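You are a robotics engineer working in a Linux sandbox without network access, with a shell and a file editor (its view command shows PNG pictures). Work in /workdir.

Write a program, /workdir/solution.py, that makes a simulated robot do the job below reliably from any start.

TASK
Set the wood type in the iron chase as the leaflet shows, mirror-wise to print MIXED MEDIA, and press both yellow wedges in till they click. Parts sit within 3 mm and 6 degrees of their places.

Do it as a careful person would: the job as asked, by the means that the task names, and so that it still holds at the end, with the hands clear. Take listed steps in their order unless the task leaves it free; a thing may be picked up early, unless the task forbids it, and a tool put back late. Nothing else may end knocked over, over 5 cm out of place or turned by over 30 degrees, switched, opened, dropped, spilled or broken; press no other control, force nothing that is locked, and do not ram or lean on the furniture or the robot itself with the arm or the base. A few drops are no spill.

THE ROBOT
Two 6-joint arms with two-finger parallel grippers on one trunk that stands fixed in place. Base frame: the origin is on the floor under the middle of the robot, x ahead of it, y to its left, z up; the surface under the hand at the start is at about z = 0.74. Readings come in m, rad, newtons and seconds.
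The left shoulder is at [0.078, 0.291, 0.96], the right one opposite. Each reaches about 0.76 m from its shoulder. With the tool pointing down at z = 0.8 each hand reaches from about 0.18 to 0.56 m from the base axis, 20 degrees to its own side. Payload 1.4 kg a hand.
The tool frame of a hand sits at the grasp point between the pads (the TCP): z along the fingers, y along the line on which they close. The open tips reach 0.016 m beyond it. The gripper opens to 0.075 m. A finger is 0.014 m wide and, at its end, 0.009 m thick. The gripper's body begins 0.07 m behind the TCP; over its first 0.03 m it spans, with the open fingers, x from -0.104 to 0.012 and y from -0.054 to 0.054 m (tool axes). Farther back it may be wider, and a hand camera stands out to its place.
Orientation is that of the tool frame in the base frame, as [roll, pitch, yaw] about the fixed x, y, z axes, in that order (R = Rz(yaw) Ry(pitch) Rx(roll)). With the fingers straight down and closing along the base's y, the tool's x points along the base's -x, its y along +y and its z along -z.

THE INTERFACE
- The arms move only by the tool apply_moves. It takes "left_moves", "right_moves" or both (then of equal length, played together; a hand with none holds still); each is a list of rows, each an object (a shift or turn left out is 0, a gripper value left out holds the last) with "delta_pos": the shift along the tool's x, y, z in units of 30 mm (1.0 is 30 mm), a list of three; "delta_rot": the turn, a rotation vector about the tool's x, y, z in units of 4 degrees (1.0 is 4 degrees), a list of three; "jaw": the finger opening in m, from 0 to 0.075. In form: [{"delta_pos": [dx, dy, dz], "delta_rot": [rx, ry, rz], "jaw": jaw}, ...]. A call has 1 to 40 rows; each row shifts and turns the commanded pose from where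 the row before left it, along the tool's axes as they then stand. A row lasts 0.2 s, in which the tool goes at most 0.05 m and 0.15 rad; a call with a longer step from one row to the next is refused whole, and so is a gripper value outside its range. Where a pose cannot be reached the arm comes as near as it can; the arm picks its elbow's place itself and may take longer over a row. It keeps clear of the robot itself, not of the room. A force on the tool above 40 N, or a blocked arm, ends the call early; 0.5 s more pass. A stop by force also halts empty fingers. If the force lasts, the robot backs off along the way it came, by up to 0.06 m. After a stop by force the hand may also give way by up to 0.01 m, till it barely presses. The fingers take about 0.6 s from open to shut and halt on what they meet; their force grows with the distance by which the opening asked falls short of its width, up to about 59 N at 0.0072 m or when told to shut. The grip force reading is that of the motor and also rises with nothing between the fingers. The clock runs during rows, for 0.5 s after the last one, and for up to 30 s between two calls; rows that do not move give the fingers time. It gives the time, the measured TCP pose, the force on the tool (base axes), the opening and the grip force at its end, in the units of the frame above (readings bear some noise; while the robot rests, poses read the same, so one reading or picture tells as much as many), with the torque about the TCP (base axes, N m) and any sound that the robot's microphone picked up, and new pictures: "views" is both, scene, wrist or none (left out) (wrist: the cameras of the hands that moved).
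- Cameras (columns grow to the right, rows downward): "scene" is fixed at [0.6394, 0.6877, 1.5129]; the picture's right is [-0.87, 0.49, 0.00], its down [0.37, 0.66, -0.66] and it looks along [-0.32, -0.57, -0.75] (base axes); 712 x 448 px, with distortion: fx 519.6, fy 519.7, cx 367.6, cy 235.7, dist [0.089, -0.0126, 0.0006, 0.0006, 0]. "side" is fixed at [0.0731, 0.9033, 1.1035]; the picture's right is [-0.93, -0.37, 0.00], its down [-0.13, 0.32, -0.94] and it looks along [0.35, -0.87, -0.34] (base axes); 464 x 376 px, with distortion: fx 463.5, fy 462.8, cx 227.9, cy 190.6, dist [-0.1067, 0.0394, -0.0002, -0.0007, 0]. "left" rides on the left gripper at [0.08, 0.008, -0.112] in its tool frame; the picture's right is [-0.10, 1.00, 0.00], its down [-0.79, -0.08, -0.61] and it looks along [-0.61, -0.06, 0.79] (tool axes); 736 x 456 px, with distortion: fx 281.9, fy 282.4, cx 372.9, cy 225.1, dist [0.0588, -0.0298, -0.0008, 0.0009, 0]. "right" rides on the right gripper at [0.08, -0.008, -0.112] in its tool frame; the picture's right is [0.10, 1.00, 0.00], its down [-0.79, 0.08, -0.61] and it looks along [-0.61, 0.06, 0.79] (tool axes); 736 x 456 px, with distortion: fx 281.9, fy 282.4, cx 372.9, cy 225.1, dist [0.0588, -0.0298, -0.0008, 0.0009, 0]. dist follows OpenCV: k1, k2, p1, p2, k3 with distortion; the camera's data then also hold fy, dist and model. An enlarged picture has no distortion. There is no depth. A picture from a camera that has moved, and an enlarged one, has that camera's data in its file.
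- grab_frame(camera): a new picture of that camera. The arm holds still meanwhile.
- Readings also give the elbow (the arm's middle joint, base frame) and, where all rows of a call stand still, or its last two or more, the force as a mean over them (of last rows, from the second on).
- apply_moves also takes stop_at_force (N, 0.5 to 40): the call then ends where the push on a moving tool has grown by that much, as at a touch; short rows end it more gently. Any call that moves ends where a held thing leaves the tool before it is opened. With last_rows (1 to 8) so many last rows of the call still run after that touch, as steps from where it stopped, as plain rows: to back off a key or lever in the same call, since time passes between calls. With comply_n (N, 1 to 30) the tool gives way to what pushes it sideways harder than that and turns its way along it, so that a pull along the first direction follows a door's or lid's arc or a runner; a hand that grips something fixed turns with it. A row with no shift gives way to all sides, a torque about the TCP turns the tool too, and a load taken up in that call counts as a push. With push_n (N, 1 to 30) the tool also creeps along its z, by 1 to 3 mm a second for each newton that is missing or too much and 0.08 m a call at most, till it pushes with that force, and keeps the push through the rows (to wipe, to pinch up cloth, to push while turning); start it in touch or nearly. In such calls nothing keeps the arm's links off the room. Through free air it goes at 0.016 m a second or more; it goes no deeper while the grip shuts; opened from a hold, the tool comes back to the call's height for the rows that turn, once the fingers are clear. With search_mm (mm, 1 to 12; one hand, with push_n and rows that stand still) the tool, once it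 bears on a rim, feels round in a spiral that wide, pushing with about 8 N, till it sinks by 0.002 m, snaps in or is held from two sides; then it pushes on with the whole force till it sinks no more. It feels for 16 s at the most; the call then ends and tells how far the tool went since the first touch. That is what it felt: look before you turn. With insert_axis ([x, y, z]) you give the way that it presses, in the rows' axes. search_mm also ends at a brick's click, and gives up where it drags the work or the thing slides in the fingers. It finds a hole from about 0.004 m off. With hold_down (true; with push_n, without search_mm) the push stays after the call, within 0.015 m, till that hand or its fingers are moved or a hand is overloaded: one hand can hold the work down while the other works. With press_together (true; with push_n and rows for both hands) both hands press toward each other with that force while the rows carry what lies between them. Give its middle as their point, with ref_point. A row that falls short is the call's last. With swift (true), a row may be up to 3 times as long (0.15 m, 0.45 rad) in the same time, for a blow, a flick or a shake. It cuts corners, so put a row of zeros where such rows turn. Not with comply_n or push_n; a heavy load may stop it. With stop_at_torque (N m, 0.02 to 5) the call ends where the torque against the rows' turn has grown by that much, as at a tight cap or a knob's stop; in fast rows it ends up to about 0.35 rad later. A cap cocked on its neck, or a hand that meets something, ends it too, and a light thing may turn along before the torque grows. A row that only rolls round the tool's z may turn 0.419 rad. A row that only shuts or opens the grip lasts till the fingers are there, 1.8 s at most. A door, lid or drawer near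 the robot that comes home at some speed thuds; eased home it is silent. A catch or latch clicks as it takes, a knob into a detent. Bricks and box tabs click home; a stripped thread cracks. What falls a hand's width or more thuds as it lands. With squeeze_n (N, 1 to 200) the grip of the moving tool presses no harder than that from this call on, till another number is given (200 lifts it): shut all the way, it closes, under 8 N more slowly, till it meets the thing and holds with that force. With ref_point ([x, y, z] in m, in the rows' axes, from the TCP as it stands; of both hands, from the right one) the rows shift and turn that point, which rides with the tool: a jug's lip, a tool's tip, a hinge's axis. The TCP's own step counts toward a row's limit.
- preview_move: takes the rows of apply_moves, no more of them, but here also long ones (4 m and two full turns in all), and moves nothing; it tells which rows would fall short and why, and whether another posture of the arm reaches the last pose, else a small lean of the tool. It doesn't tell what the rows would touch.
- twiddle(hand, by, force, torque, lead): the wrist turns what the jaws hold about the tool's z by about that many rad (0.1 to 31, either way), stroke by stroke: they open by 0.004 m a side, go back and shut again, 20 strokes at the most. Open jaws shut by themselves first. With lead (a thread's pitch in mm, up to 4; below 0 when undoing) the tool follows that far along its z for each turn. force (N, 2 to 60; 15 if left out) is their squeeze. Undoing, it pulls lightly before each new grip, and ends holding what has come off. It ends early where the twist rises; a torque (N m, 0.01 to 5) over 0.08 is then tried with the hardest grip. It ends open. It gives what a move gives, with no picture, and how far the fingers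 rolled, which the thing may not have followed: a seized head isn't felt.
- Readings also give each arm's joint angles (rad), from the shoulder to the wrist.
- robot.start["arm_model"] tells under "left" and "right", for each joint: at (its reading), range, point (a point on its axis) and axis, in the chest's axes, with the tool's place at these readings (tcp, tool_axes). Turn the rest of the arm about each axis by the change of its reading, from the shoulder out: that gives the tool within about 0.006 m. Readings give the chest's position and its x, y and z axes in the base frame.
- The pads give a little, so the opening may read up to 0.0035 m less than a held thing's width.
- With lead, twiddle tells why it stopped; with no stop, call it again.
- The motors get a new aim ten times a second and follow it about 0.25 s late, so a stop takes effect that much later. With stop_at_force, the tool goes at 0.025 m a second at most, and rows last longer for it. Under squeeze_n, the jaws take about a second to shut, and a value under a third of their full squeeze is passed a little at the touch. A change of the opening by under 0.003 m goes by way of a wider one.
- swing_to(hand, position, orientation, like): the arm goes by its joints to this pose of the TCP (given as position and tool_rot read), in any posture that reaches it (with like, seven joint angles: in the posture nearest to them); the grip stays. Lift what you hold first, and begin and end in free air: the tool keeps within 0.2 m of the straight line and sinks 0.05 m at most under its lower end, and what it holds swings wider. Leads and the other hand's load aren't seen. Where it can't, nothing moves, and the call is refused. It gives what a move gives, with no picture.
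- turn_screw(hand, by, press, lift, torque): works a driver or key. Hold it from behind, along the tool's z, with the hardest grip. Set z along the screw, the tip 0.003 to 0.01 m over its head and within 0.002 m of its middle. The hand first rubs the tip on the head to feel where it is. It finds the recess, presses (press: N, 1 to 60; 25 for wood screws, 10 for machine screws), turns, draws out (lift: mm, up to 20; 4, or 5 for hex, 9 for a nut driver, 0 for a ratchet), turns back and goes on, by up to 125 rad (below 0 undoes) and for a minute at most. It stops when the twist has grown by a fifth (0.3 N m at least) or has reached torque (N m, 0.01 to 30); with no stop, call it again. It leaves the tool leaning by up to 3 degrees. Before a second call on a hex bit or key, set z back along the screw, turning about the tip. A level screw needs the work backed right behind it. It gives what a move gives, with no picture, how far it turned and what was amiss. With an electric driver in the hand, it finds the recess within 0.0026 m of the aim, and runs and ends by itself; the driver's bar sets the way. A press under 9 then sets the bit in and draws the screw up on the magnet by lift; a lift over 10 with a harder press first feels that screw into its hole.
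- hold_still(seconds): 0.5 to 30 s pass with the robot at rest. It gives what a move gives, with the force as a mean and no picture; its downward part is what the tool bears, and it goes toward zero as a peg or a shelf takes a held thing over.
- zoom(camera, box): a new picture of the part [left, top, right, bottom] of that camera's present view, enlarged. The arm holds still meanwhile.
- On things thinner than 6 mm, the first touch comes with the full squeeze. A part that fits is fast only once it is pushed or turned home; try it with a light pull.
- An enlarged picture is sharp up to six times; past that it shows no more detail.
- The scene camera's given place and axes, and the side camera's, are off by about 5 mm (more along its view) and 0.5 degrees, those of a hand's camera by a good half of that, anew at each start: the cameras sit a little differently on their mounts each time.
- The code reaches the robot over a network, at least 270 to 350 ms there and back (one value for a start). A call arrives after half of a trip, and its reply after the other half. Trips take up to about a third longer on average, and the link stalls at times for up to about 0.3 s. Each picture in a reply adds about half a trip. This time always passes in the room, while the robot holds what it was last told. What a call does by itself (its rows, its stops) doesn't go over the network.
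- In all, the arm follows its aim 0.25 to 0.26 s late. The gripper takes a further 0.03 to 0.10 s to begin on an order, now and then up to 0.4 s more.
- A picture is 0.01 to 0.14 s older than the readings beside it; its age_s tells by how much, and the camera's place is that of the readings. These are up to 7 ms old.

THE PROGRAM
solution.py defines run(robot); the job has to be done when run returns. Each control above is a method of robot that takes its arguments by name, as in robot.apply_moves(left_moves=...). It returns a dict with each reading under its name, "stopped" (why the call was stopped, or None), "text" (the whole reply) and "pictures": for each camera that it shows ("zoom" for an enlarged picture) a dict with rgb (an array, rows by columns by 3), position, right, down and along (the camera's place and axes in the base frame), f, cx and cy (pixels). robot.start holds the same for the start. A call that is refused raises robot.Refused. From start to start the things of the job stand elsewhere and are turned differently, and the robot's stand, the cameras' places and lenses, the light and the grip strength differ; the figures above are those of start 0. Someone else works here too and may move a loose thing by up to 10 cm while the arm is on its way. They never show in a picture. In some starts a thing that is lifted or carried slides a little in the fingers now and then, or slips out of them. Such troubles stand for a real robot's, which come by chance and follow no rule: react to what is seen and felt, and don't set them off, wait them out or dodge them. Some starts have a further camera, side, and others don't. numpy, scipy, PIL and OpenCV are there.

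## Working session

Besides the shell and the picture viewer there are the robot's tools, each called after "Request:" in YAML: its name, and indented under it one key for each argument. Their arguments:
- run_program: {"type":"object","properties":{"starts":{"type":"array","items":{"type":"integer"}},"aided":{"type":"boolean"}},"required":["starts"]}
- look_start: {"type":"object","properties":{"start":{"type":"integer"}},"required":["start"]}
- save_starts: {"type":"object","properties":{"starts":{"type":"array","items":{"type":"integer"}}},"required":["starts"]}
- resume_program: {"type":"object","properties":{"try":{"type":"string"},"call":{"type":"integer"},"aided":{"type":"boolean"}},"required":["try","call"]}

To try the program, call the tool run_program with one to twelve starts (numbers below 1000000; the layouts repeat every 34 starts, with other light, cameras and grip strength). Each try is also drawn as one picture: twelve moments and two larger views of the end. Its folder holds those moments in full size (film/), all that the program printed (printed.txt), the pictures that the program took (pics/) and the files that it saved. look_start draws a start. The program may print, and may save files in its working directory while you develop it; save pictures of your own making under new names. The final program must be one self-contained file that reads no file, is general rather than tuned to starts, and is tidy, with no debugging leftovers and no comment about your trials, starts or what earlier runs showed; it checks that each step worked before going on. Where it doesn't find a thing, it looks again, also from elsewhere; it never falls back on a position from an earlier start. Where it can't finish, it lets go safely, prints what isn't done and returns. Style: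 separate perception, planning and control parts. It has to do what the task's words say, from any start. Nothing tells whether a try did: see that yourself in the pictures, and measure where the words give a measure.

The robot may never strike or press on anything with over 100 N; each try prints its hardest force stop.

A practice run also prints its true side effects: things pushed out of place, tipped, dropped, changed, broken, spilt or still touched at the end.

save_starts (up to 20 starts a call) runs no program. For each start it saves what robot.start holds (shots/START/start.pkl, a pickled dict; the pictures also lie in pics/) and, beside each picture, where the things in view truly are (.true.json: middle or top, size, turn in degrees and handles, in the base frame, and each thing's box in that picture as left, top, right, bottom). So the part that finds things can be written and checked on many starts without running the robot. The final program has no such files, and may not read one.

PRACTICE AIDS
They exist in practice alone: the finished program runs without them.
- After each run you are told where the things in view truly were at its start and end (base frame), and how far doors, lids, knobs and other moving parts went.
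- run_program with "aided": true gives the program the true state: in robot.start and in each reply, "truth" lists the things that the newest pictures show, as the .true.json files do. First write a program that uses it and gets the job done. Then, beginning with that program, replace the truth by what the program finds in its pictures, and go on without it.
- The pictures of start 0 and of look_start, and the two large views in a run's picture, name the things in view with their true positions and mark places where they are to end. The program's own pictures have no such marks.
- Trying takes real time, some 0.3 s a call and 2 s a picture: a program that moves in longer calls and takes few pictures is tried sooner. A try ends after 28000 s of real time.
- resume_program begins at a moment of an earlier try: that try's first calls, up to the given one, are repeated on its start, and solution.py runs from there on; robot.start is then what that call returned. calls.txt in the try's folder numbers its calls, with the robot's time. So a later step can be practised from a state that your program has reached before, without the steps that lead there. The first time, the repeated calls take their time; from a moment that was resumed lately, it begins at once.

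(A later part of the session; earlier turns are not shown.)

```bash
cd /workdir && cat src/c_edges.py src/f_kinematics.py src/g_calibration.py src/h_arm.py
```

```text
# ======================================================================================
# Perception: fitting the edges of a known shape to a picture
# ======================================================================================

class Picture:
    """A picture with its lens, the camera's pose, and a mask of what the robot itself hides."""

    def __init__(self, data):
        self.rgb = cv2.GaussianBlur(np.asarray(data["rgb"], np.float32), (0, 0), 0.7)
        self.focal = np.array([data["f"], data.get("fy", data["f"])], float)
        self.centre = np.array([data["cx"], data["cy"]], float)
        self.dist = np.array(data.get("dist", np.zeros(5)), float)
        axes = np.array([data["right"], data["down"], data["along"]], float).T
        self.camera = pose(data["position"], Rotation.from_matrix(axes).as_matrix())
        self.hidden = np.zeros(self.rgb.shape[:2], np.uint8)
        self.slopes = {}

    def project(self, points):
        local = (points - self.camera[:3, 3]) @ self.camera[:3, :3]
        flat = local[..., :2] / np.maximum(local[..., 2:], 1e-3)
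        if self.dist.any():
            k1, k2, p1, p2, k3 = self.dist
            x, y = flat[..., 0], flat[..., 1]
            r2 = np.minimum(x * x + y * y, 2.6)
            radial = 1 + r2 * (k1 + r2 * (k2 + r2 * k3))
            flat = np.stack([x * radial + 2 * p1 * x * y + p2 * (r2 + 2 * x * x),
                             y * radial + 2 * p2 * x * y + p1 * (r2 + 2 * y * y)], -1)
        return flat * self.focal + self.centre

    def point_at(self, pixel, height):
        """Where the ray through a pixel meets a level plane."""
        lens = np.array([[self.focal[0], 0, self.centre[0]], [0, self.focal[1], self.centre[1]], [0, 0, 1]])
        flat = cv2.undistortPoints(np.array([[pixel]], float), lens, self.dist)[0, 0]
        ray = self.camera[:3, :3] @ np.r_[flat, 1]
        return self.camera[:3, 3] + ray * (height - self.camera[2, 3]) / min(ray[2], -1e-3)

    def detail(self, point):
        """Pixels to a millimetre at a point."""
        return self.focal[0] * MM / max((point - self.camera[:3, 3]) @ self.camera[:3, 2], 0.02)

    def hide(self, hulls, margin=2):
        for corners in hulls:
            ahead = corners[apply(inverse(self.camera), corners)[:, 2] > 0.02]
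            if len(ahead):
                pixels = np.clip(self.project(ahead), -4000, 4000).round().astype(np.int32)
                cv2.fillConvexPoly(self.hidden, cv2.convexHull(pixels), 1)
        self.hidden = cv2.dilate(self.hidden, np.ones((2 * margin + 1,) * 2, np.uint8))

    def shows(self, pixels, border=3):
        height, width = self.hidden.shape
        u, v = pixels[..., 0], pixels[..., 1]
        inside = (u >= border) & (u < width - 1 - border) & (v >= border) & (v < height - 1 - border)
        rows = np.clip(v + 0.5, 0, height - 1).astype(int)
        columns = np.clip(u + 0.5, 0, width - 1).astype(int)
        return inside & (self.hidden[rows, columns] == 0)

    def sample(self, pixels):
        pixels = pixels.astype(np.float32)
        return cv2.remap(self.rgb, pixels[..., 0], pixels[..., 1], cv2.INTER_LINEAR,
                         borderMode=cv2.BORDER_REPLICATE)

    def colour_falls(self, shrink):
        """How the colours fall to the right and downward in the shrunk picture, for their brightness."""
        if shrink not in self.slopes:
            small = cv2.GaussianBlur(self.rgb, (0, 0), 1.1 * shrink)[::shrink, ::shrink]
            falls = np.dstack([cv2.Sobel(small, -1, 1, 0, ksize=1), cv2.Sobel(small, -1, 0, 1, ksize=1)])
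            weight = (1.0 - self.hidden[::shrink, ::shrink]) / (small.mean(-1) + 25)
            self.slopes[shrink] = (-falls * weight[..., None]).astype(np.float32)
        return self.slopes[shrink]


@dataclass
class Edges:
    """The edge points of a shape that a camera can see, and their share of all that face it."""
    index: np.ndarray
    point: np.ndarray
    pixel: np.ndarray
    across: np.ndarray
    colour: np.ndarray
    trust: np.ndarray
    share: float


def behind_boxes(points, eye, boxes):
    """Which points are hidden from the eye by one of the (pose, low corner, high corner) boxes."""
    hidden = np.zeros(len(points), bool)
    for frame, low, high in boxes:
        into = inverse(frame)
        start, ray = apply(into, points), (eye - points) @ into[:3, :3].T + 1e-12
        near, far = (low - start) / ray, (high - start) / ray
        enter, leave = np.minimum(near, far).max(1), np.maximum(near, far).min(1)
        hidden |= (leave > np.maximum(enter, 0)) & (enter < 1)
    return hidden


def behind_letter(outline, ray, beyond):
    """Which edge points on top of a block have no wood in sight beside them, on the eye's side or beyond."""
    run = ray[:, :2] / np.maximum(ray[:, 2:], 0.1) * np.where(beyond, -RELIEF, RELIEF)[:, None]
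    spots = outline.point[:, :2] / MM + 0.6 * outline.second[:, :2] + np.multiply.outer((0.6, 1.2), run)
    columns, rows = np.clip(spots / STENCIL_CELL + STENCIL_SIZE / 2, 0, STENCIL_SIZE - 1).astype(int).T
    return outline.stencil[rows, columns].any(1) & (outline.first[:, 2] > 0.9) & (ray[:, 2] > 0)


def visible_edges(picture, outline, frame, blockers=()):
    """The edges of an outline at the given pose that neither the hand nor one of the boxes hides."""
    eye = picture.camera[:3, 3]
    ray = unit(apply(inverse(frame), eye) - outline.point)
    first, second = (ray * outline.first).sum(1), (ray * outline.second).sum(1)
    raised = outline.relief > 0
    crease = (first > 0) & (second > 0) & ~raised
    seen = np.where(crease, np.minimum(first, second) > 0.12, np.maximum(first, second) > 0)
    seen = np.where(raised, first > 0.15, seen)
    if outline.stencil is not None:
        seen &= ~behind_letter(outline, ray, raised & (second <= 0))
    sharpness = (outline.first * outline.second).sum(1, keepdims=True)
    leaving = np.where(first[:, None] > 0, outline.second - sharpness * outline.first,
                       outline.first - sharpness * outline.second)
    side = unit(np.cross(outline.tangent, ray))
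    side *= np.sign((side * leaving).sum(1, keepdims=True))
    between = outline.first + outline.second
    point = outline.point + outline.radius[:, None] * (np.where(crease[:, None], unit(between), side) - between)
    point = point - (outline.relief * (second > 0))[:, None] * outline.first
    placed = apply(frame, point)
    pixel = picture.project(placed)
    trust = np.where(crease, outline.crease_trust, outline.trust)
    whole = trust[seen].sum()
    seen &= picture.shows(pixel)
    cargo = [(frame @ place, low, high) for place, low, high in outline.cargo]
    seen[seen] = ~behind_boxes(placed[seen], eye, [*blockers, *cargo])
    point, pixel, placed = point[seen], pixel[seen], placed[seen]
    along = unit(picture.project(placed + 0.2 * MM * outline.tangent[seen] @ frame[:3, :3].T) - pixel)
    across = along[:, ::-1] * (1, -1)
    outside = picture.project(placed + 0.2 * MM * side[seen] @ frame[:3, :3].T) - pixel
    across *= np.sign((across * outside).sum(1, keepdims=True))
    colour = np.where(crease[:, None], outline.crease_colour, outline.colour)[seen]
    return Edges(np.flatnonzero(seen), point, pixel, across, colour, trust[seen], trust[seen].sum() / max(whole, 1))


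def edge_strength(fall, level, colour):
    """How well a fall of colour across an edge suits the expected one; no colour means any change."""
    expected = (fall * colour).sum(-1)
    anything = 0.6 * np.sqrt((fall * fall).mean(-1))
    return np.where(np.abs(colour).sum(-1) > 0, expected, anything) / (level + 25)


def find_edges(picture, edges, reach):
    """Looks across each edge point for the real edge: its offset in pixels and its strength, 0 to 1."""
    half = int(np.ceil(2 * reach)) + 2
    steps = np.arange(-half, half + 1.0)
    line = edges.pixel[:, None] + steps[:, None] * edges.across[:, None]
    along = edges.across[:, None, ::-1] * (1, -1)
    profile = (picture.sample(line - along) + picture.sample(line) + picture.sample(line + along)) / 3
    level = (profile[:, :-2] + profile[:, 2:]).mean(-1) / 2
    fall = profile[:, :-2] - profile[:, 2:]
    steps = steps[1:-1]
    raw = edge_strength(fall, 75.0, edges.colour[:, None])
    strength = np.maximum(raw, 0) * 100 / (level + 25)
    strength = strength / (strength + 0.12)
    peak = (raw[:, 1:-1] >= raw[:, :-2]) & (raw[:, 1:-1] > raw[:, 2:]) & picture.shows(line[:, 2:-2], 0)
    merit = peak * strength[:, 1:-1] ** 2 * np.exp(-0.5 * (steps[1:-1] / reach) ** 2)
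    best, rows = merit.argmax(1) + 1, np.arange(len(merit))
    before, here, after = raw[rows, best - 1], raw[rows, best], raw[rows, best + 1]
    fraction = np.clip(0.5 * (after - before) / np.maximum(2 * here - before - after, 1e-9), -0.5, 0.5)
    return steps[best] + fraction, strength[rows, best] * (merit.max(1) > 0)


def edge_slopes(picture, edges, frame):
    """Pixels by which each edge point moves across itself for each part of a twist of the shape."""
    placed = apply(frame, edges.point)
    gradient = np.stack([((picture.project(placed + 1e-5 * axis) - edges.pixel) * edges.across).sum(1) / 1e-5
                         for axis in (X, Y, Z)], 1) @ frame[:3, :3]
    return np.c_[gradient, np.cross(edges.point, gradient)]


def stiffness(shifts, angles):
    """Information matrix of a pose that is known within these millimetres and degrees."""
    spread = np.r_[np.broadcast_to(shifts, 3) * MM, np.broadcast_to(angles, 3) * DEG]
    return np.diag(spread ** -2.0)


@dataclass
class Fit:
    """A fitted pose, how well the visible edges agree with it (0 to 1), and what share of them is visible."""
    frame: np.ndarray
    score: float = 0.0
    share: float = 0.0
    covariance: np.ndarray = field(default_factory=lambda: np.eye(6))

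    def is_fair(self):
        """Whether it is good enough for a thing that was expected about there."""
        return self.score > 0.62 and self.share > 0.3


def fit_outline(picture, outline, start, prior, belief, blockers=(), reaches=(5, 4, 3, 3, 2, 2, 1.5, 1.2, 1.2)):
    """Moves an outline from start onto its edges; belief says how firmly it is tied to the prior pose."""
    frame, information = start, belief
    for reach in reaches:
        edges = visible_edges(picture, outline, frame, blockers)
        if len(edges.point) < 12:
            return Fit(start)
        offset, strength = find_edges(picture, edges, reach)
        slopes = edge_slopes(picture, edges, frame)
        base = edges.trust * strength ** 2 / (0.8 * reach) ** 2
        away, twist = to_twist(inverse(prior) @ frame), np.zeros(6)
        for width in (1.5 * reach, reach, 0.6 * reach, 0.5 * reach):
            weight = base / (1 + ((offset - slopes @ twist) / width) ** 2) ** 2
            information = slopes.T @ (weight[:, None] * slopes) + belief
            twist = np.linalg.solve(information, slopes.T @ (weight * offset) - belief @ away)
        frame = frame @ from_twist(twist)
    agreement = np.minimum(strength / 0.6, 1) * np.exp(-0.5 * ((offset - slopes @ twist) / 0.8) ** 2)
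    return Fit(frame, float(np.average(agreement, weights=edges.trust)), edges.share, np.linalg.inv(information))


# ======================================================================================
# Planning: the arm's kinematics
# ======================================================================================

SHOULDER_AXIS, SHOULDER_OUT, SHOULDER_HEIGHT = (0.06, 0.30), 0.02, 0.96
UPPER_ARM, FOREARM, FOREARM_BEND = 0.264, np.hypot(0.245, 0.06), np.arctan2(0.06, 0.245)
WRIST_LINK, WRIST_TO_TOOL = 0.074, np.array([0.044, 0.0, 0.1663])
PITCH_LIMIT, ROLL_LIMIT = 1.515, 2.04
JOINT_DOUBT = np.array([1.0, 1.5, 1.5, 2.0, 2.0, 2.0]) * DEG
DOWN = np.diag([-1.0, 1.0, -1.0, 1.0])


@dataclass(eq=False)
class Linkage:
    """An arm as the planner sees it; offsets lead from the joints' readings to their true angles."""
    side: str
    offsets: np.ndarray


def shoulder(side):
    return np.array([SHOULDER_AXIS[0], SIDES[side] * SHOULDER_AXIS[1], SHOULDER_HEIGHT])


def forward(side, joints):
    """Tool pose for the joints: swivel, shoulder, elbow, and the wrist's pitch, yaw and roll."""
    swivel, upper, elbow, pitch, yaw, roll = joints
    lower, tilt = upper + elbow - FOREARM_BEND, upper + elbow + pitch - np.pi
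    out = SHOULDER_OUT + UPPER_ARM * np.sin(upper) + FOREARM * np.sin(lower) - WRIST_LINK * np.sin(tilt)
    up = UPPER_ARM * np.cos(upper) + FOREARM * np.cos(lower) - WRIST_LINK * np.cos(tilt)
    return (pose(shoulder(side)) @ turn(Z, swivel) @ shift(out, 0, up) @ turn(Y, tilt) @ turn(X, yaw)
            @ turn(Z, roll) @ DOWN @ pose(WRIST_TO_TOOL))


def solve(side, tools):
    """Joints for one tool pose or a stack of them, and by how much the arm could stretch further."""
    axes = tools[..., :3, :3]
    wrist = tools[..., :3, 3] - axes @ WRIST_TO_TOOL - shoulder(side)
    swivel = np.arctan2(wrist[..., 1], wrist[..., 0])
    cos, sin = np.cos(swivel)[..., None], np.sin(swivel)[..., None]
    outward = cos * axes[..., 0, :] + sin * axes[..., 1, :]
    sideways = cos * axes[..., 1, :] - sin * axes[..., 0, :]
    tilt = np.arctan2(-outward[..., 2], -axes[..., 2, 2])
    yaw = np.arcsin(np.clip(sideways[..., 2], -1, 1))
    roll = np.arctan2(-sideways[..., 0], sideways[..., 1])
    out = np.hypot(wrist[..., 0], wrist[..., 1]) - SHOULDER_OUT + WRIST_LINK * np.sin(tilt)
    up = wrist[..., 2] + WRIST_LINK * np.cos(tilt)
    span = np.hypot(out, up)
    bend = np.arccos(np.clip((span ** 2 - UPPER_ARM ** 2 - FOREARM ** 2) / (2 * UPPER_ARM * FOREARM), -1, 1))
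    upper = np.arctan2(out, up) - np.arctan2(FOREARM * np.sin(bend), UPPER_ARM + FOREARM * np.cos(bend))
    elbow = bend + FOREARM_BEND
    joints = np.stack([swivel, upper, elbow, tilt + np.pi - upper - elbow, yaw, roll], -1)
    return joints, UPPER_ARM + FOREARM - span


def jacobian(side, joints):
    """Shift and turn of the tool, in the base's axes, for each joint."""
    tool, columns = forward(side, joints), []
    for nudge in np.eye(6) * 1e-5:
        columns.append(difference(forward(side, joints + nudge), tool) / 1e-5)
    return np.array(columns).T


def difference(frame, other):
    """Shift and turn, in the base's axes, that lead from the other pose to this one."""
    return np.r_[frame[:3, 3] - other[:3, 3], rotation_vector(frame[:3, :3] @ other[:3, :3].T)]


def upright(x, y, z, yaw=0.0, pitch=0.0):
    """The tool pointing down with the camera toward -x, then pitched toward +x and turned by yaw."""
    return shift(x, y, z) @ turn(Z, yaw) @ turn(Y, -pitch) @ DOWN


def between(side, start, end, pace):
    """Poses that lead evenly by the joints from start to end, with the height changing evenly too.

    A nearly stretched arm gets more of them, since a swift elbow would take the tool off its way.
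    """
    first, last = solve(side, start)[0], solve(side, end)[0]
    sweep = jacobian(side, (first + last) / 2) @ (last - first)
    count = int(np.ceil(max(np.linalg.norm(sweep[:3]) / pace, np.linalg.norm(sweep[3:]) / min(0.11, 7 * pace),
                            abs(last[2] - first[2]) / (2 * pace), 1)))
    tools = []
    for part in np.arange(1, count + 1) / count:
        tools.append(forward(side, first + part * (last - first)))
        tools[-1][2, 3] = start[2, 3] + part * (end[2, 3] - start[2, 3])
    return tools


# ======================================================================================
# Perception: what the joints' readings are off by
# ======================================================================================

@dataclass
class Sighting:
    """The chase as a hand's camera saw it: the joints' readings, and the chase in the tool's frame."""
    side: str
    joints: np.ndarray
    chase: np.ndarray
    covariance: np.ndarray


def calibrate(sightings):
    """Offsets of each arm's joints, and the chase's pose, with which all sightings agree on a level chase."""
    first = forward(sightings[0].side, sightings[0].joints) @ sightings[0].chase
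    slack = np.linalg.inv(stiffness(2.0, 0.3))
    scales = [np.linalg.inv(np.linalg.cholesky(0.1 * seen.covariance + slack)) for seen in sightings]

    def unpack(values):
        return dict(zip(SIDES, values[:12].reshape(2, 6))), shift(*values[12:15]) @ turn(Z, values[15])

    def errors(values):
        offsets, frame = unpack(values)
        misses = [scale @ to_twist(inverse(forward(seen.side, seen.joints + offsets[seen.side]) @ seen.chase) @ frame)
                  for seen, scale in zip(sightings, scales)]
        return np.concatenate(misses + [values[:12] / np.tile(JOINT_DOUBT, 2), [(values[14] - MAT_TOP) / (1.5 * MM)]])

    return unpack(least_squares(errors, np.r_[np.zeros(12), first[:3, 3], heading(first)],
                                loss="soft_l1", f_scale=2.5, x_scale=0.01).x)


# ======================================================================================
# Control: one arm
# ======================================================================================

FAST, GENTLE = 0.036, 0.005
SHIFT_UNIT, TURN_UNIT, MOST_ROWS = 0.03, 4 * DEG, 40
JOINT_STOPS = np.array([np.inf, np.inf, np.inf, PITCH_LIMIT, np.inf, ROLL_LIMIT])
CLOSE_UP = [140, 0, 600, 285]


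class Setback(Exception):
    """A step has gone wrong in a way that a new look and a new plan may mend; blame is the grip's share in it."""
    blame = 1.0


class Surprise(Setback):
    """A part is not where or what it was thought to be, which says little against the grip."""
    blame = 0.3


class Stuck(Exception):
    """The job cannot be carried on."""


class JointPlay:
    """Learns how far each joint trails its aim: a steady sag plus friction against the motion."""

    def __init__(self):
        self.state = np.r_[np.zeros(6), 0.25, 0.75, 0.45, 0.25, 0.35, 0.3] * DEG
        self.noise = np.array([0.1, 0.2, 0.3, 0.3, 0.13, 0.1]) * DEG
        self.covariance = np.diag(np.repeat((0.3, 0.12), 6) * DEG) ** 2

    def lead(self, motion):
        return self.state[:6] + self.state[6:] * np.tanh(motion / (0.06 * DEG))

    def doubt(self, sag, friction):
        """Widens the uncertainty by these shares of the noise."""
        self.covariance += np.diag(np.r_[sag * self.noise, friction * self.noise]) ** 2

    def learn(self, lag, motion, wobble):
        """Takes in the lag after a motion; wobble is a mix of joints by which the arm may miss its aim anyway."""
        moved = np.abs(motion) > 0.15 * DEG
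        rows = np.c_[np.eye(6), np.diag(np.sign(motion))][moved]
        noise = (np.diag(self.noise ** 2) + np.outer(wobble, wobble))[np.ix_(moved, moved)]
        gain = self.covariance @ rows.T @ np.linalg.inv(rows @ self.covariance @ rows.T + noise)
        self.state += gain @ (lag[moved] - rows @ self.state)
        self.covariance -= gain @ rows @ self.covariance


class Arm(Linkage):
    """An arm with its gripper and camera; clicks counts those heard during its calls."""

    def __init__(self, robot, side):
        super().__init__(side, np.zeros(6))
        self.robot, self.clicks = robot, 0
        self.take(robot.start)
        self.play, self.aim = JointPlay(), self.read
        mount = find_mount(robot.start["pictures"][side], side, self.gap)
        self.mount = mount.frame if mount.score > 0.6 else nominal_mount(side)
        self.told_mount = inverse(self.read) @ Picture(robot.start["pictures"][side]).camera

    def take(self, reply):
        """Takes over the readings of a reply."""
        angles = reply[f"{self.side}_tool_rot"]
        self.read = pose(reply[f"{self.side}_position"], Rotation.from_euler("xyz", angles).as_matrix())
        self.gap = reply[f"{self.side}_finger_gap"]

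    def call(self, control, **arguments):
        try:
            reply = getattr(self.robot, control)(**arguments)
        except self.robot.Refused as refusal:
            self.aim = self.read
            raise Setback(f"the robot refuses a call ({refusal})") from refusal
        self.clicks += any(sound in str(reply.get("heard")) for sound in ("snap", "click"))
        return reply

    def read_joints(self):
        return solve(self.side, self.read)[0]

    def tool(self):
        return forward(self.side, self.read_joints() + self.offsets)

    def look(self, box=CLOSE_UP):
        """A new picture of the hand's camera: the box enlarged, or without one the whole view."""
        if box is None:
            picture = Picture(self.call("grab_frame", camera=self.side)["pictures"][self.side])
        else:
            picture = Picture(self.call("zoom", camera=self.side, box=list(box))["pictures"]["zoom"])
        self.read = picture.camera @ inverse(self.told_mount)
        picture.camera = self.tool() @ self.mount
        picture.hide([apply(self.tool(), hull) for hull in hand_hulls(self.gap)] + [PLATFORM_TOP])
        return picture

    def sighting(self, fit):
        """A list with the sighting of the chase that a good fit in the newest picture stands for, else an empty one."""
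        if fit.score < 0.78 or fit.share < 0.45:
            return []
        return [Sighting(self.side, self.read_joints(), inverse(self.tool()) @ fit.frame, fit.covariance)]

    def send(self, aims, jaw=None):
        """Leads the commanded pose through the aims; False if the arm was stopped or held back."""
        rows = []
        for aim in aims:
            twist = to_twist(inverse(self.aim) @ aim)
            count = int(np.ceil(max(np.linalg.norm(twist[:3]) / 0.048, np.linalg.norm(twist[3:]) / 0.145, 1)))
            for left in range(count, 0, -1):
                step = to_twist(inverse(self.aim) @ aim) / left
                self.aim = self.aim @ from_twist(step)
                rows.append({"delta_pos": (step[:3] / SHIFT_UNIT).tolist(),
                             "delta_rot": (step[3:] / TURN_UNIT).tolist()})
        if jaw is not None:
            rows[0]["jaw"] = float(np.clip(jaw, 0, WIDEST))
        for first in range(0, len(rows), MOST_ROWS):
            reply = self.call("apply_moves", **{f"{self.side}_moves": rows[first:first + MOST_ROWS]})
            self.take(reply)
            if reply["stopped"] or "out of reach" in reply["text"] or "would meet" in reply["text"]:
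                self.aim = self.read
                self.play.doubt(2, 0)
                return False
        return True

    def aim_for(self, joints, motion):
        return forward(self.side, np.clip(joints + self.play.lead(motion), -JOINT_STOPS, JOINT_STOPS))

    def follow(self, tools, pace=FAST, touching=False, jaw=None):
        """Moves the tool through the poses, each joint led by as much as it is known to trail."""
        start = joints = self.read_joints()
        aims = []
        for tool in tools:
            steps = between(self.side, forward(self.side, joints + self.offsets), tool, pace)
            for number, step in enumerate(solve(self.side, np.array(steps))[0] - self.offsets):
                motion = (step - joints) * len(steps)
                aims += [self.aim_for(angles, motion) for angles in ([step] if number else [joints, step])]
                joints = step
        done = self.send(aims, jaw)
        change = min(0.13 + np.abs(self.read_joints() - start).max(), 0.4)
        self.play.doubt(change, change / 4)
        if done and not touching:
            slopes = jacobian(self.side, joints)
            nod = np.linalg.lstsq(slopes, np.r_[np.zeros(3), 0.4 * DEG * slopes[3:, 1]], rcond=0.005)[0]
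            self.play.learn(solve(self.side, self.aim)[0] - self.read_joints(), motion, nod)
        return done

    def settle(self, tool, within, pace=2 * GENTLE):
        """Moves to a pose in free air until the readings agree with it.

        If the tool stays above the pose, it has met something, and its lag teaches nothing.
        """
        learnt = copy.deepcopy(self.play)
        for tries in range(5):
            self.play.doubt(0.2 * tries, 0.2 * tries)
            self.follow([tool], pace)
            if self.miss(tool) < within * (1 + tries / 8):
                return
            if tries and self.tool()[2, 3] - tool[2, 3] > 8 * MM:
                break
        if self.tool()[2, 3] - tool[2, 3] > 3.5 * MM:
            self.play = learnt
        self.play.doubt(1, 0)

    def miss(self, tool):
        return mismatch(self.tool(), tool)

    def set_jaw(self, jaw, pressing=False):
        """Opens or shuts the fingers, with the arm resting where it is or else pressing on."""
        self.send([self.aim if pressing else self.aim_for(self.read_joints(), np.zeros(6))] * 3, jaw)
        return self.gap
```

```bash
cd /workdir && cat src/g_planning.py
```

```text
# ======================================================================================
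# Planning: the room around the hand
# ======================================================================================

PLATFORM = (np.eye(4), np.array([-0.3, -0.45, 0.5]), np.array([0.166, 0.45, 0.862]))
PLATFORM_TOP = np.reshape(np.meshgrid(np.linspace(0.05, 0.176, 8), np.linspace(-0.45, 0.45, 46), 0.862), (3, -1)).T
HOVER, CARRY = 42 * MM, 46 * MM
PITCHES, FLATTEST_VIEW = np.arange(-35, 51, 5) * DEG, 37 * DEG


def clearance(tools, points, boxes):
    """For each tool pose, the least distance between points that ride on the tool and the boxes."""
    least = np.full(len(tools), 0.05)
    placed = points @ tools[:, :3, :3].transpose(0, 2, 1) + tools[:, None, :3, 3]
    extent = np.linalg.norm(points, axis=1).max()
    for box in boxes:
        near = box_distance(box, tools[:, :3, 3]) < extent + 0.02
        if near.any():
            least[near] = np.minimum(least[near], box_distance(box, placed[near]).min(1))
    return least


def shortfall(margin, ample):
    """A cost that is nil with an ample margin, one with none left, and endless below that."""
    return np.where(margin < 0, np.inf, np.maximum(1 - margin / ample, 0) ** 2)


def reach_strain(arm, tools, slack=0.0):
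    """What it costs to come this near to the limits of the joints; slack (0 to 1) uses up the reserves."""
    joints, stretch = solve(arm.side, tools)
    readings, reserve = np.abs(joints - arm.offsets), 1 - slack
    return (shortfall(stretch - 4 * MM - reserve * 6 * MM, 25 * MM)
            + shortfall(PITCH_LIMIT - readings[:, 3] - (1 + 2 * reserve) * DEG, 6 * DEG)
            + shortfall(ROLL_LIMIT - readings[:, 5] - (1.5 + 3 * reserve) * DEG, 8 * DEG))


def strain(arm, tools, gap, world, boxes, slack=0.0):
    """The cost of each tool pose, for its reach and for the room around the hand."""
    cost = reach_strain(arm, tools, slack)
    within, points = np.isfinite(cost), hand_points(gap)
    tools, fingers, body = tools[within], points[:-FAR_POINTS], points[-FAR_POINTS:]
    lowest = (tools[:, 2, :3] @ body.T).min(1) + tools[:, 2, 3] - MAT_TOP
    cost[within] += (shortfall(clearance(tools, points, [PLATFORM]) - (1 - 2 * slack) * 4 * MM, 15 * MM)
                     + shortfall(clearance(tools, points, [world.table.stand(slack)]) - (1 - slack) * 5 * MM, 25 * MM)
                     + shortfall(lowest - 10 * MM, 15 * MM)
                     + shortfall(clearance(tools, body, boxes) - (1 - slack) * 3 * MM, 15 * MM)
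                     + shortfall(clearance(tools, fingers, boxes) + slack * 2 * MM, 5 * MM))
    return cost


def out_of_sight(tools, points):
    """For each tool pose, whether the robot's platform keeps the hand's camera from seeing around its point."""
    eyes = tools[:, :3, :3] @ CAMERA + tools[:, :3, 3]
    return behind_boxes(points - 0.02 * X + np.zeros_like(eyes), eyes, [(shift(0.01), *PLATFORM[1:])])


def drawn_back(arm, tool, back, height):
    return pose(unit(np.r_[shoulder(arm.side)[:2] - tool[:2, 3], 0]) * back + Z * height) @ tool


def route(arm, start, end, points, world, boxes):
    """Poses that lead to the end so that the points, which ride on the tool, keep clear of everything."""
    def cost(way):
        tools = np.array([tool for a, b in zip([start] + way, way) for tool in between(arm.side, a, b, 0.02)])
        lowest = (tools[:, 2, :3] @ points.T).min(1) + tools[:, 2, 3] - MAT_TOP
        room = np.array([clearance(tools, points, [world.table.stand()]) / (30 * MM), (lowest - 20 * MM) / (18 * MM),
                         clearance(tools, points, [PLATFORM]) / (15 * MM), clearance(tools, points, boxes) / (14 * MM)])
        return (np.maximum(1 - room, 0) ** 4).sum() * 20 + 0.1 * len(tools)

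    ways = [[end]]
    for back, height in ((0, 0.03), (0.04, 0.02), (0.08, 0.05), (0, 0.08), (0.15, 0.1)):
        vias = np.array([drawn_back(arm, tool, back, height) for tool in (start, end)])
        vias = list(vias[np.isfinite(reach_strain(arm, vias, 1.0))])
        ways += [[via, end] for via in vias] + [vias + [end]]
    return min(ways, key=cost)


def easiest(arms, options, cost_of):
    """The arm and the option that cost least, or None if none is possible."""
    costs = np.array([cost_of(arm) for arm in arms])
    row, number = np.unravel_index(costs.argmin(), costs.shape)
    return (arms[row], options[number]) if np.isfinite(costs.min()) else None


def plan_poke(world, arms, points, boxes, yaws=(0, 90, 180, 270)):
    """An arm, and its tool's pose over the origin, with which the shut fingertips reach points of the chase."""
    ways = list(itertools.product(np.array(yaws) * DEG, PITCHES))
    options = np.array([upright(0, 0, 0, yaw, pitch) @ pose(-FINGERTIP) for yaw, pitch in ways])
    tools = [world.chase @ pose(point) @ options for point in points]
    drawback = np.array([(pitch / (25 * DEG)) ** 2 for _, pitch in ways])
    return easiest(arms, options, lambda arm: drawback + reach_strain(arm, raised(tools[0], HOVER), 0.5)
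                   + sum(strain(arm, tool, 0, world, boxes, 0.5) for tool in tools))


def viewpoint(world, arms, point, yaw):
    """An arm and a tool pose for a good look at a point of the table, if possible from this direction."""
    ways = np.array(list(itertools.product(np.arange(-80, 81, 20) * DEG, np.arange(0, 31, 10) * DEG, (0.017, 0.06))))
    options = np.array([upright(*point, MAT_TOP, way, pitch) @ shift(back, 0, -0.135) for way, pitch, back in ways])
    drawback = np.abs(ways - (yaw, 0, 0)) @ (1, 1.5, 8) + 4 * out_of_sight(options, np.r_[point, MAT_TOP])
    return easiest(arms, options, lambda arm: drawback + strain(arm, options, WIDEST, world, [], -1.0)
                   - SIDES[arm.side] * point[1])


def lookouts(table, first):
    """Points from whose views the whole table is seen, starting at the first one and going on to the nearest."""
    left = [apply(table.mat, (x, y, 0))[:2] for x in (-0.1, 0.09) for y in (-0.4, -0.2, 0, 0.2, 0.4)]
    points = [np.array(first)]
    while left:
        points.append(left.pop(int(np.argmin([np.linalg.norm(point - points[-1]) for point in left]))))
    return points


# ======================================================================================
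# Planning: grips, and ways into the chase
# ======================================================================================

@dataclass
class Grip:
    """A tool pose in a part's frame, the width it grips, the opening it comes with, its drawback,
    and how far a slant lowers one of the open fingers."""
    tool: np.ndarray
    width: float
    opening: float
    cost: float = 0.0
    dip: float = 0.0

    def squared(self, kind):
        """The grip as it is once the part has turned square to the pads."""
        return Grip(inverse(squared_up(inverse(self.tool), kind)), self.width, self.opening)

    def suits_chase(self):
        """Whether the fingers come from above, on the part's front and back and near its middle."""
        return abs(self.tool[1, 1]) > 0.98 and self.tool[2, 2] < -0.6 and abs(apply(self.tool, FINGERTIP)[0]) < 20 * MM


def grips_on(part, slants=(0,)):
    """Fingertip grips from above on a part as it lies; a slant leans the hand toward one of its fingers."""
    (stance, size), grips = part.stance(), []
    styles = [(0, 8, 4.5), (0, 6, 4.5)] + [(slant * DEG, 6 if slant else 8, 8) for slant in slants]
    for quarter in range(4):
        length, width = size[:2] if quarter % 2 == 0 else size[1::-1]
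        offsets = (0, 14, -14, 40, -40, 70, -70) if length > 0.1 else (0, 4, -4)
        for pitch, offset, (slant, depth, room) in itertools.product(PITCHES, offsets, styles if width < 0.05 else []):
            sunk = (depth - 3 * abs(np.sin(pitch))) * MM + abs(np.sin(slant)) * width / 2
            tool = (stance @ turn(Z, quarter * np.pi / 2) @ shift(offset * MM, 0, size[2] - sunk) @ turn(X, slant)
                    @ upright(0, 0, 0, 0, pitch) @ pose(-FINGERTIP))
            drawback = ((pitch / (32 * DEG)) ** 2 + abs(slant) / (8 * DEG) + abs(offset) / (length / MM) * 2
                        + (16 - room - depth) / 9)
            opening = width + 2 * room * MM
            grips.append(Grip(tool, width, opening, drawback, abs(np.sin(slant)) * opening / 2))
    return grips


def grip_costs(arm, frames, grips, world, boxes, slack=0.0):
    """The cost of taking (or leaving) a part with each grip (rows) at each of the poses (columns).

    The shut fingers must not catch a neighbour along with the part.
    """
    costs = np.zeros((len(grips), len(frames)))
    for width, opening in {(grip.width, grip.opening) for grip in grips}:
        rows = [number for number, grip in enumerate(grips) if (grip.width, grip.opening) == (width, opening)]
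        tools = (frames[None] @ np.array([grips[row].tool for row in rows])[:, None]).reshape(-1, 4, 4)
        cost = strain(arm, tools, opening, world, boxes, slack) + reach_strain(arm, raised(tools, CARRY), slack) / 2
        cost += sum(out_of_sight(raised(tools, height), tools[:, :3, 3] - 0.02 * Z) for height in (16 * MM, HOVER))
        within, fingers = np.isfinite(cost), hand_points(width)[:-FAR_POINTS]
        cost[within] += shortfall(clearance(tools[within], fingers, boxes) - (1 - slack) * MM, 2 * MM)
        costs[rows] = cost.reshape(len(rows), -1)
    return costs


def taking_costs(arm, part, grips, world, slack):
    costs = grip_costs(arm, part.frame[None], grips, world, world.obstacles(part), slack)[:, 0]
    for tool, blame in world.failed_grips[part.kind]:
        costs += [blame * (mismatch(grip.tool, tool) < 20 * MM) for grip in grips]
    return costs + [grip.cost for grip in grips]


@dataclass
class Entry:
    """How a part goes into its place: flipped, if it looks the same so, and with which edge leading."""
    place: Place
    flip: np.ndarray
    near_edge_leads: bool = False

    def across(self, y):
        """An offset across the lane, mirrored about the lane's middle if the near edge leads."""
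        return self.place.kind.size[1] - LANE_WIDTH - y if self.near_edge_leads else y


def lane_is_tight(world, place):
    return place.row == "near" or (place.row == "far" and bool(world.holder(BAR_PLACE)))


def entries(world, place):
    leads = (False, True) if lane_is_tight(world, place) else (False,)
    return [Entry(place, flip, lead) for flip in flips_of(place.kind) for lead in leads]


def way_in(world, entry, lift=0.0):
    """Poses of a part in the chase's frame: above its place, entered, and then feeling its way home.

    The part goes in a little off the corner, with the edge that leads held low where its lane is
    tight, slides up against wall and neighbour, levels out and settles on the floor.  A wedge
    first closes its row up from above the rim.  All but the last pose lie higher by the lift.
    """
    place, side = entry.place, -1 if entry.near_edge_leads else 1
    width, depth, _ = place.kind.size
    level, back = place.frame, -7 - min(world.lag(place) / MM, 8)
    tilted = level @ about((0, side * depth / 2, 0), turn(X, -side * 10 * DEG))
    if place.kind is BAR:
        level = shift(y=-17 * MM) @ level
        tilted = level @ about((width / 2, 0, 0), turn(Y, 4 * DEG))
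        steps = [(-8, 0, 28, tilted), (-8, 0, 3, tilted), (7, 0, 3, tilted), (7, 0, 2, level), (4, 0, -4, level)]
    elif place.kind is WEDGE:
        steps = [(back, -1, 29, level), (back, -1, 15, level), (8, -2, 15, level), (-1, -9, 14, tilted),
                 (-1, -9, 6, tilted), (-1, 5, 5, tilted), (-1, 4, 4, level), (-1, -1, -5, level)]
    elif lane_is_tight(world, place):
        steps = [(back, -6, 29, tilted), (back, -6, 5, tilted), (back + 1, 5, 5, tilted), (-4, 4, 6, level),
                 (11, -1, 6, level), (11, -2, -4, level)]
    else:
        steps = [(back, -7, 29, level), (back, -7, 4, level), (-2, 3, 4, level), (11, 4, 5, level), (11, 6, -3, level)]
    return [shift(x * MM, entry.across(y * MM), z * MM + lift * (z > 0)) @ frame @ entry.flip
            for x, y, z, frame in steps]


def way_to_shunt(world, bar):
    """From where to where, in the chase's frame, fingertips push the bar for one end to stand clear of the chase."""
    into = inverse(world.chase)
    middle = apply(into, bar.middle()) * (1, 1.03, 0) + 6 * MM * Z
    along = unit((into @ bar.frame)[:3, 0] * (1, 1, 0))
    along *= np.sign(along @ (4 * middle + (into @ world.table.mat)[:3, 3] - 0.03 * into[:3, 0]))
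    behind = middle - (BAR.size[0] / 2 + 15 * MM) * along
    return [behind, behind + (75 * MM - middle @ along) * along]


def setting_costs(arm, entry, grips, world, but, slack=0.0):
    """The cost of setting a part in its place with each grip.

    A hand pitched far forward costs extra, since its camera then sees the chase too flatly, and so
    does a leading near edge, which pushes away from the corner that the type is set into.
    """
    way = world.chase @ np.array(way_in(world, entry))
    home = raised(way[-1] if entry.place is BAR_PLACE else world.chase @ entry.place.frame @ entry.flip, 4 * MM)
    costs = np.full(len(grips), np.inf)
    rows = [number for number, grip in enumerate(grips) if grip.suits_chase()]
    if rows:
        tools = np.array([grips[row].tool for row in rows])
        costs[rows] = strain(arm, home @ tools, grips[rows[0]].width + 2 * MM, world, world.obstacles(but), slack)
        costs[rows] += 2.5 * (tools[:, 2, 2] > -np.cos(FLATTEST_VIEW)) + 1.5 * entry.near_edge_leads
        for frame in (*way[:-1], raised(way[0], 10 * MM)):
            costs[rows] += reach_strain(arm, frame @ tools, slack) / len(way)
    return costs


def tipped(part, grip):
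    """A fallen part's pose over the origin once the hand has turned it so far toward upright that it
    drops into that stance; None if this grip cannot do it.  A block is pitched, the bar is rolled."""
    lying = inverse(part.stance()[0])
    axis, angle = (lying[:3, 0], 47 * DEG) if part.kind is BAR else ((lying @ grip.tool)[:3, 1], 78 * DEG)
    for way in (turn(axis, angle) @ lying, turn(axis, -angle) @ lying):
        if way[2, 2] > lying[2, 2] + 0.5 and (way @ grip.tool)[2, 2] < -0.675:
            points = apply(way, part.kind.points())
            return shift(*-points.mean(0)[:2], -points[:, 2].min()) @ way
    return None


# ======================================================================================
# Planning: the next move of a part
# ======================================================================================

@dataclass
class Plan:
    """How one arm moves a part: into its place (by an entry), or else to a spot on the mat."""
    cost: float
    part: Part
    arm: Linkage = None
    grip: Grip = None
    entry: Entry = None
    spot: np.ndarray = None


def free_spots(world, part, clear):
    """Level poses on the mat at which a part, in its present stance, would have this much room around it."""
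    xs, ys = (np.arange(-half + 0.04, half - 0.035, 0.035) for half in MAT_HALF)
    frames = np.array([world.table.mat @ shift(x, y) @ turn(Z, angle * DEG)
                       for x in xs for y in ys for angle in range(0, 360, 20)])
    edge = np.c_[rectangle(*part.stance()[1][:2]), np.full(4, 10 * MM)]
    edge = np.vstack([edge + share * (np.roll(edge, 1, 0) - edge) for share in np.arange(0, 1, 0.25)])
    corners = edge @ frames[:, :3, :3].transpose(0, 2, 1) + frames[:, None, :3, 3]
    frames = frames[world.table.inset(corners).min(1) > 15 * MM]
    frames = frames[clearance(frames, edge, world.obstacles(part)) > clear]
    return frames[np.linspace(0, len(frames) - 1, min(len(frames), 700)).astype(int)]


def cheapest(grips, costs, count):
    """A few cheap grips that differ from each other in their direction, with their costs."""
    chosen = []
    for number in np.argsort(costs):
        if np.isfinite(costs[number]) and len(chosen) < count and all(
                mismatch(grip.tool, grips[number].tool) > 13 * MM for grip, _ in chosen):
            chosen.append((grips[number], costs[number]))
    return chosen


def detour(world, part, spots):
    return 0.7 * sum(np.linalg.norm(spots[:, :2, 3] - frame[:2, 3], axis=1) for frame in (part.frame, world.chase))


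def plan_setting(world, arms, part, place, slack):
    grips, plans = grips_on(part), []
    for arm in arms:
        taking = taking_costs(arm, part, grips, world, slack)
        for entry in entries(world, place):
            costs = taking + setting_costs(arm, entry, grips, world, part, slack)
            plans.append(Plan(costs.min(), part, arm, grips[costs.argmin()], entry))
    return min(plans, key=lambda plan: plan.cost)


def tipping_grips(part):
    return [grip for grip in grips_on(part) if tipped(part, grip) is not None]


def plan_righting(world, arms, part, slack):
    spots, grips, best = free_spots(world, part, 26 * MM), tipping_grips(part), Plan(np.inf, part)
    for arm in arms if grips and len(spots) else []:
        for grip, cost in cheapest(grips, taking_costs(arm, part, grips, world, slack), 2):
            frames = spots @ tipped(part, grip)
            costs = grip_costs(arm, frames, [grip], world, world.obstacles(part))[0] + detour(world, part, frames)
            if cost + costs.min() < best.cost:
                best = Plan(cost + costs.min(), part, arm, grip, spot=frames[costs.argmin()])
    return best


def later_grips(world, arms, part, place, slack):
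    """The (arm, grip, cost) choices by which a part could be righted or set from a handy spot."""
    grips = tipping_grips(part) if part.has_fallen() else grips_on(part)
    drawback, choices = np.array([grip.cost for grip in grips]), []
    for arm, entry in itertools.product(arms, entries(world, place) if place else [None]):
        costs = setting_costs(arm, entry, grips, world, part, slack) if entry else 0.0
        choices += [(arm, grip, cost) for grip, cost in cheapest(grips, costs + drawback, 5)]
    return choices


def plan_staging(world, arms, part, place, slack):
    """The best way to move a part to a free spot from which one of the arms can go on with it."""
    boxes, best = world.obstacles(part), Plan(np.inf, part)
    spots = free_spots(world, part, (26 - 12 * slack) * MM) @ inverse(part.stance()[0])
    onward = np.full(len(spots), np.inf)
    for arm, grip, cost in later_grips(world, arms, part, place, slack) if len(spots) else []:
        onward = np.minimum(onward, cost + grip_costs(arm, spots, [grip], world, boxes)[0])
    spots, onward = spots[np.isfinite(onward)], onward[np.isfinite(onward)]
    grips = grips_on(part, (0, 10, -10, 20, -20) if slack else (0,))
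    for arm in arms if len(spots) else []:
        for grip, cost in cheapest(grips, taking_costs(arm, part, grips, world, slack), 4):
            leaving = grip_costs(arm, spots, [grip.squared(part.kind)], world, boxes)[0]
            costs = cost + leaving + onward + detour(world, part, spots)
            if costs.min() < best.cost:
                best = Plan(costs.min(), part, arm, grip, spot=spots[costs.argmin()])
    return best


def plan_part(world, arms, part, place, slack):
    """The best next move for a part on its way to a place, or, with no place, merely out of the way."""
    direct = Plan(np.inf, part)
    if part.has_fallen():
        direct, place = plan_righting(world, arms, part, slack), None
    elif place:
        direct = plan_setting(world, arms, part, place, slack)
    if direct.cost < (np.inf if part.has_fallen() else 1.5):
        return direct
    staged = plan_staging(world, arms, part, place, slack)
    staged.cost += 1.2
    return min(direct, staged, key=lambda plan: plan.cost)


def plan_move(world, arms, place):
    """The next move toward filling a place.

    Fallen parts and parts that lie wrongly in the chase are dealt with first.  If no part of the
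    right kind can be gripped, one that crowds it is moved away.
    """
    followers, inside = world.row_part(place, 1), world.inside()
    urgent = followers[-1:] or [part for part in world.loose() if part in inside or part.has_fallen()]
    wanted = [] if followers else world.loose(place.kind)
    crowding = [part for part in world.loose() if part not in wanted and part.crowds(wanted)]
    for parts in (urgent, wanted, crowding):
        for slack in (0.0, 0.5, 1.0):
            plans = [plan_part(world, arms, part, place if part.kind is place.kind else None, slack) for part in parts]
            if any(np.isfinite(plan.cost) for plan in plans):
                return min(plans, key=lambda plan: plan.cost)
    return None


def nearest_spot(world, arm, part, grip):
    """A free spot near a part in the hand at which the arm can leave it, or None."""
    spots = free_spots(world, part, 12 * MM) @ inverse(part.stance()[0])
    for slack in (0.3, 1.0) if len(spots) else ():
        costs = grip_costs(arm, spots, [grip], world, world.obstacles(part), slack)[0] + 4 * detour(world, part, spots)
        if np.isfinite(costs.min()):
            return spots[costs.argmin()]
    return None
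```

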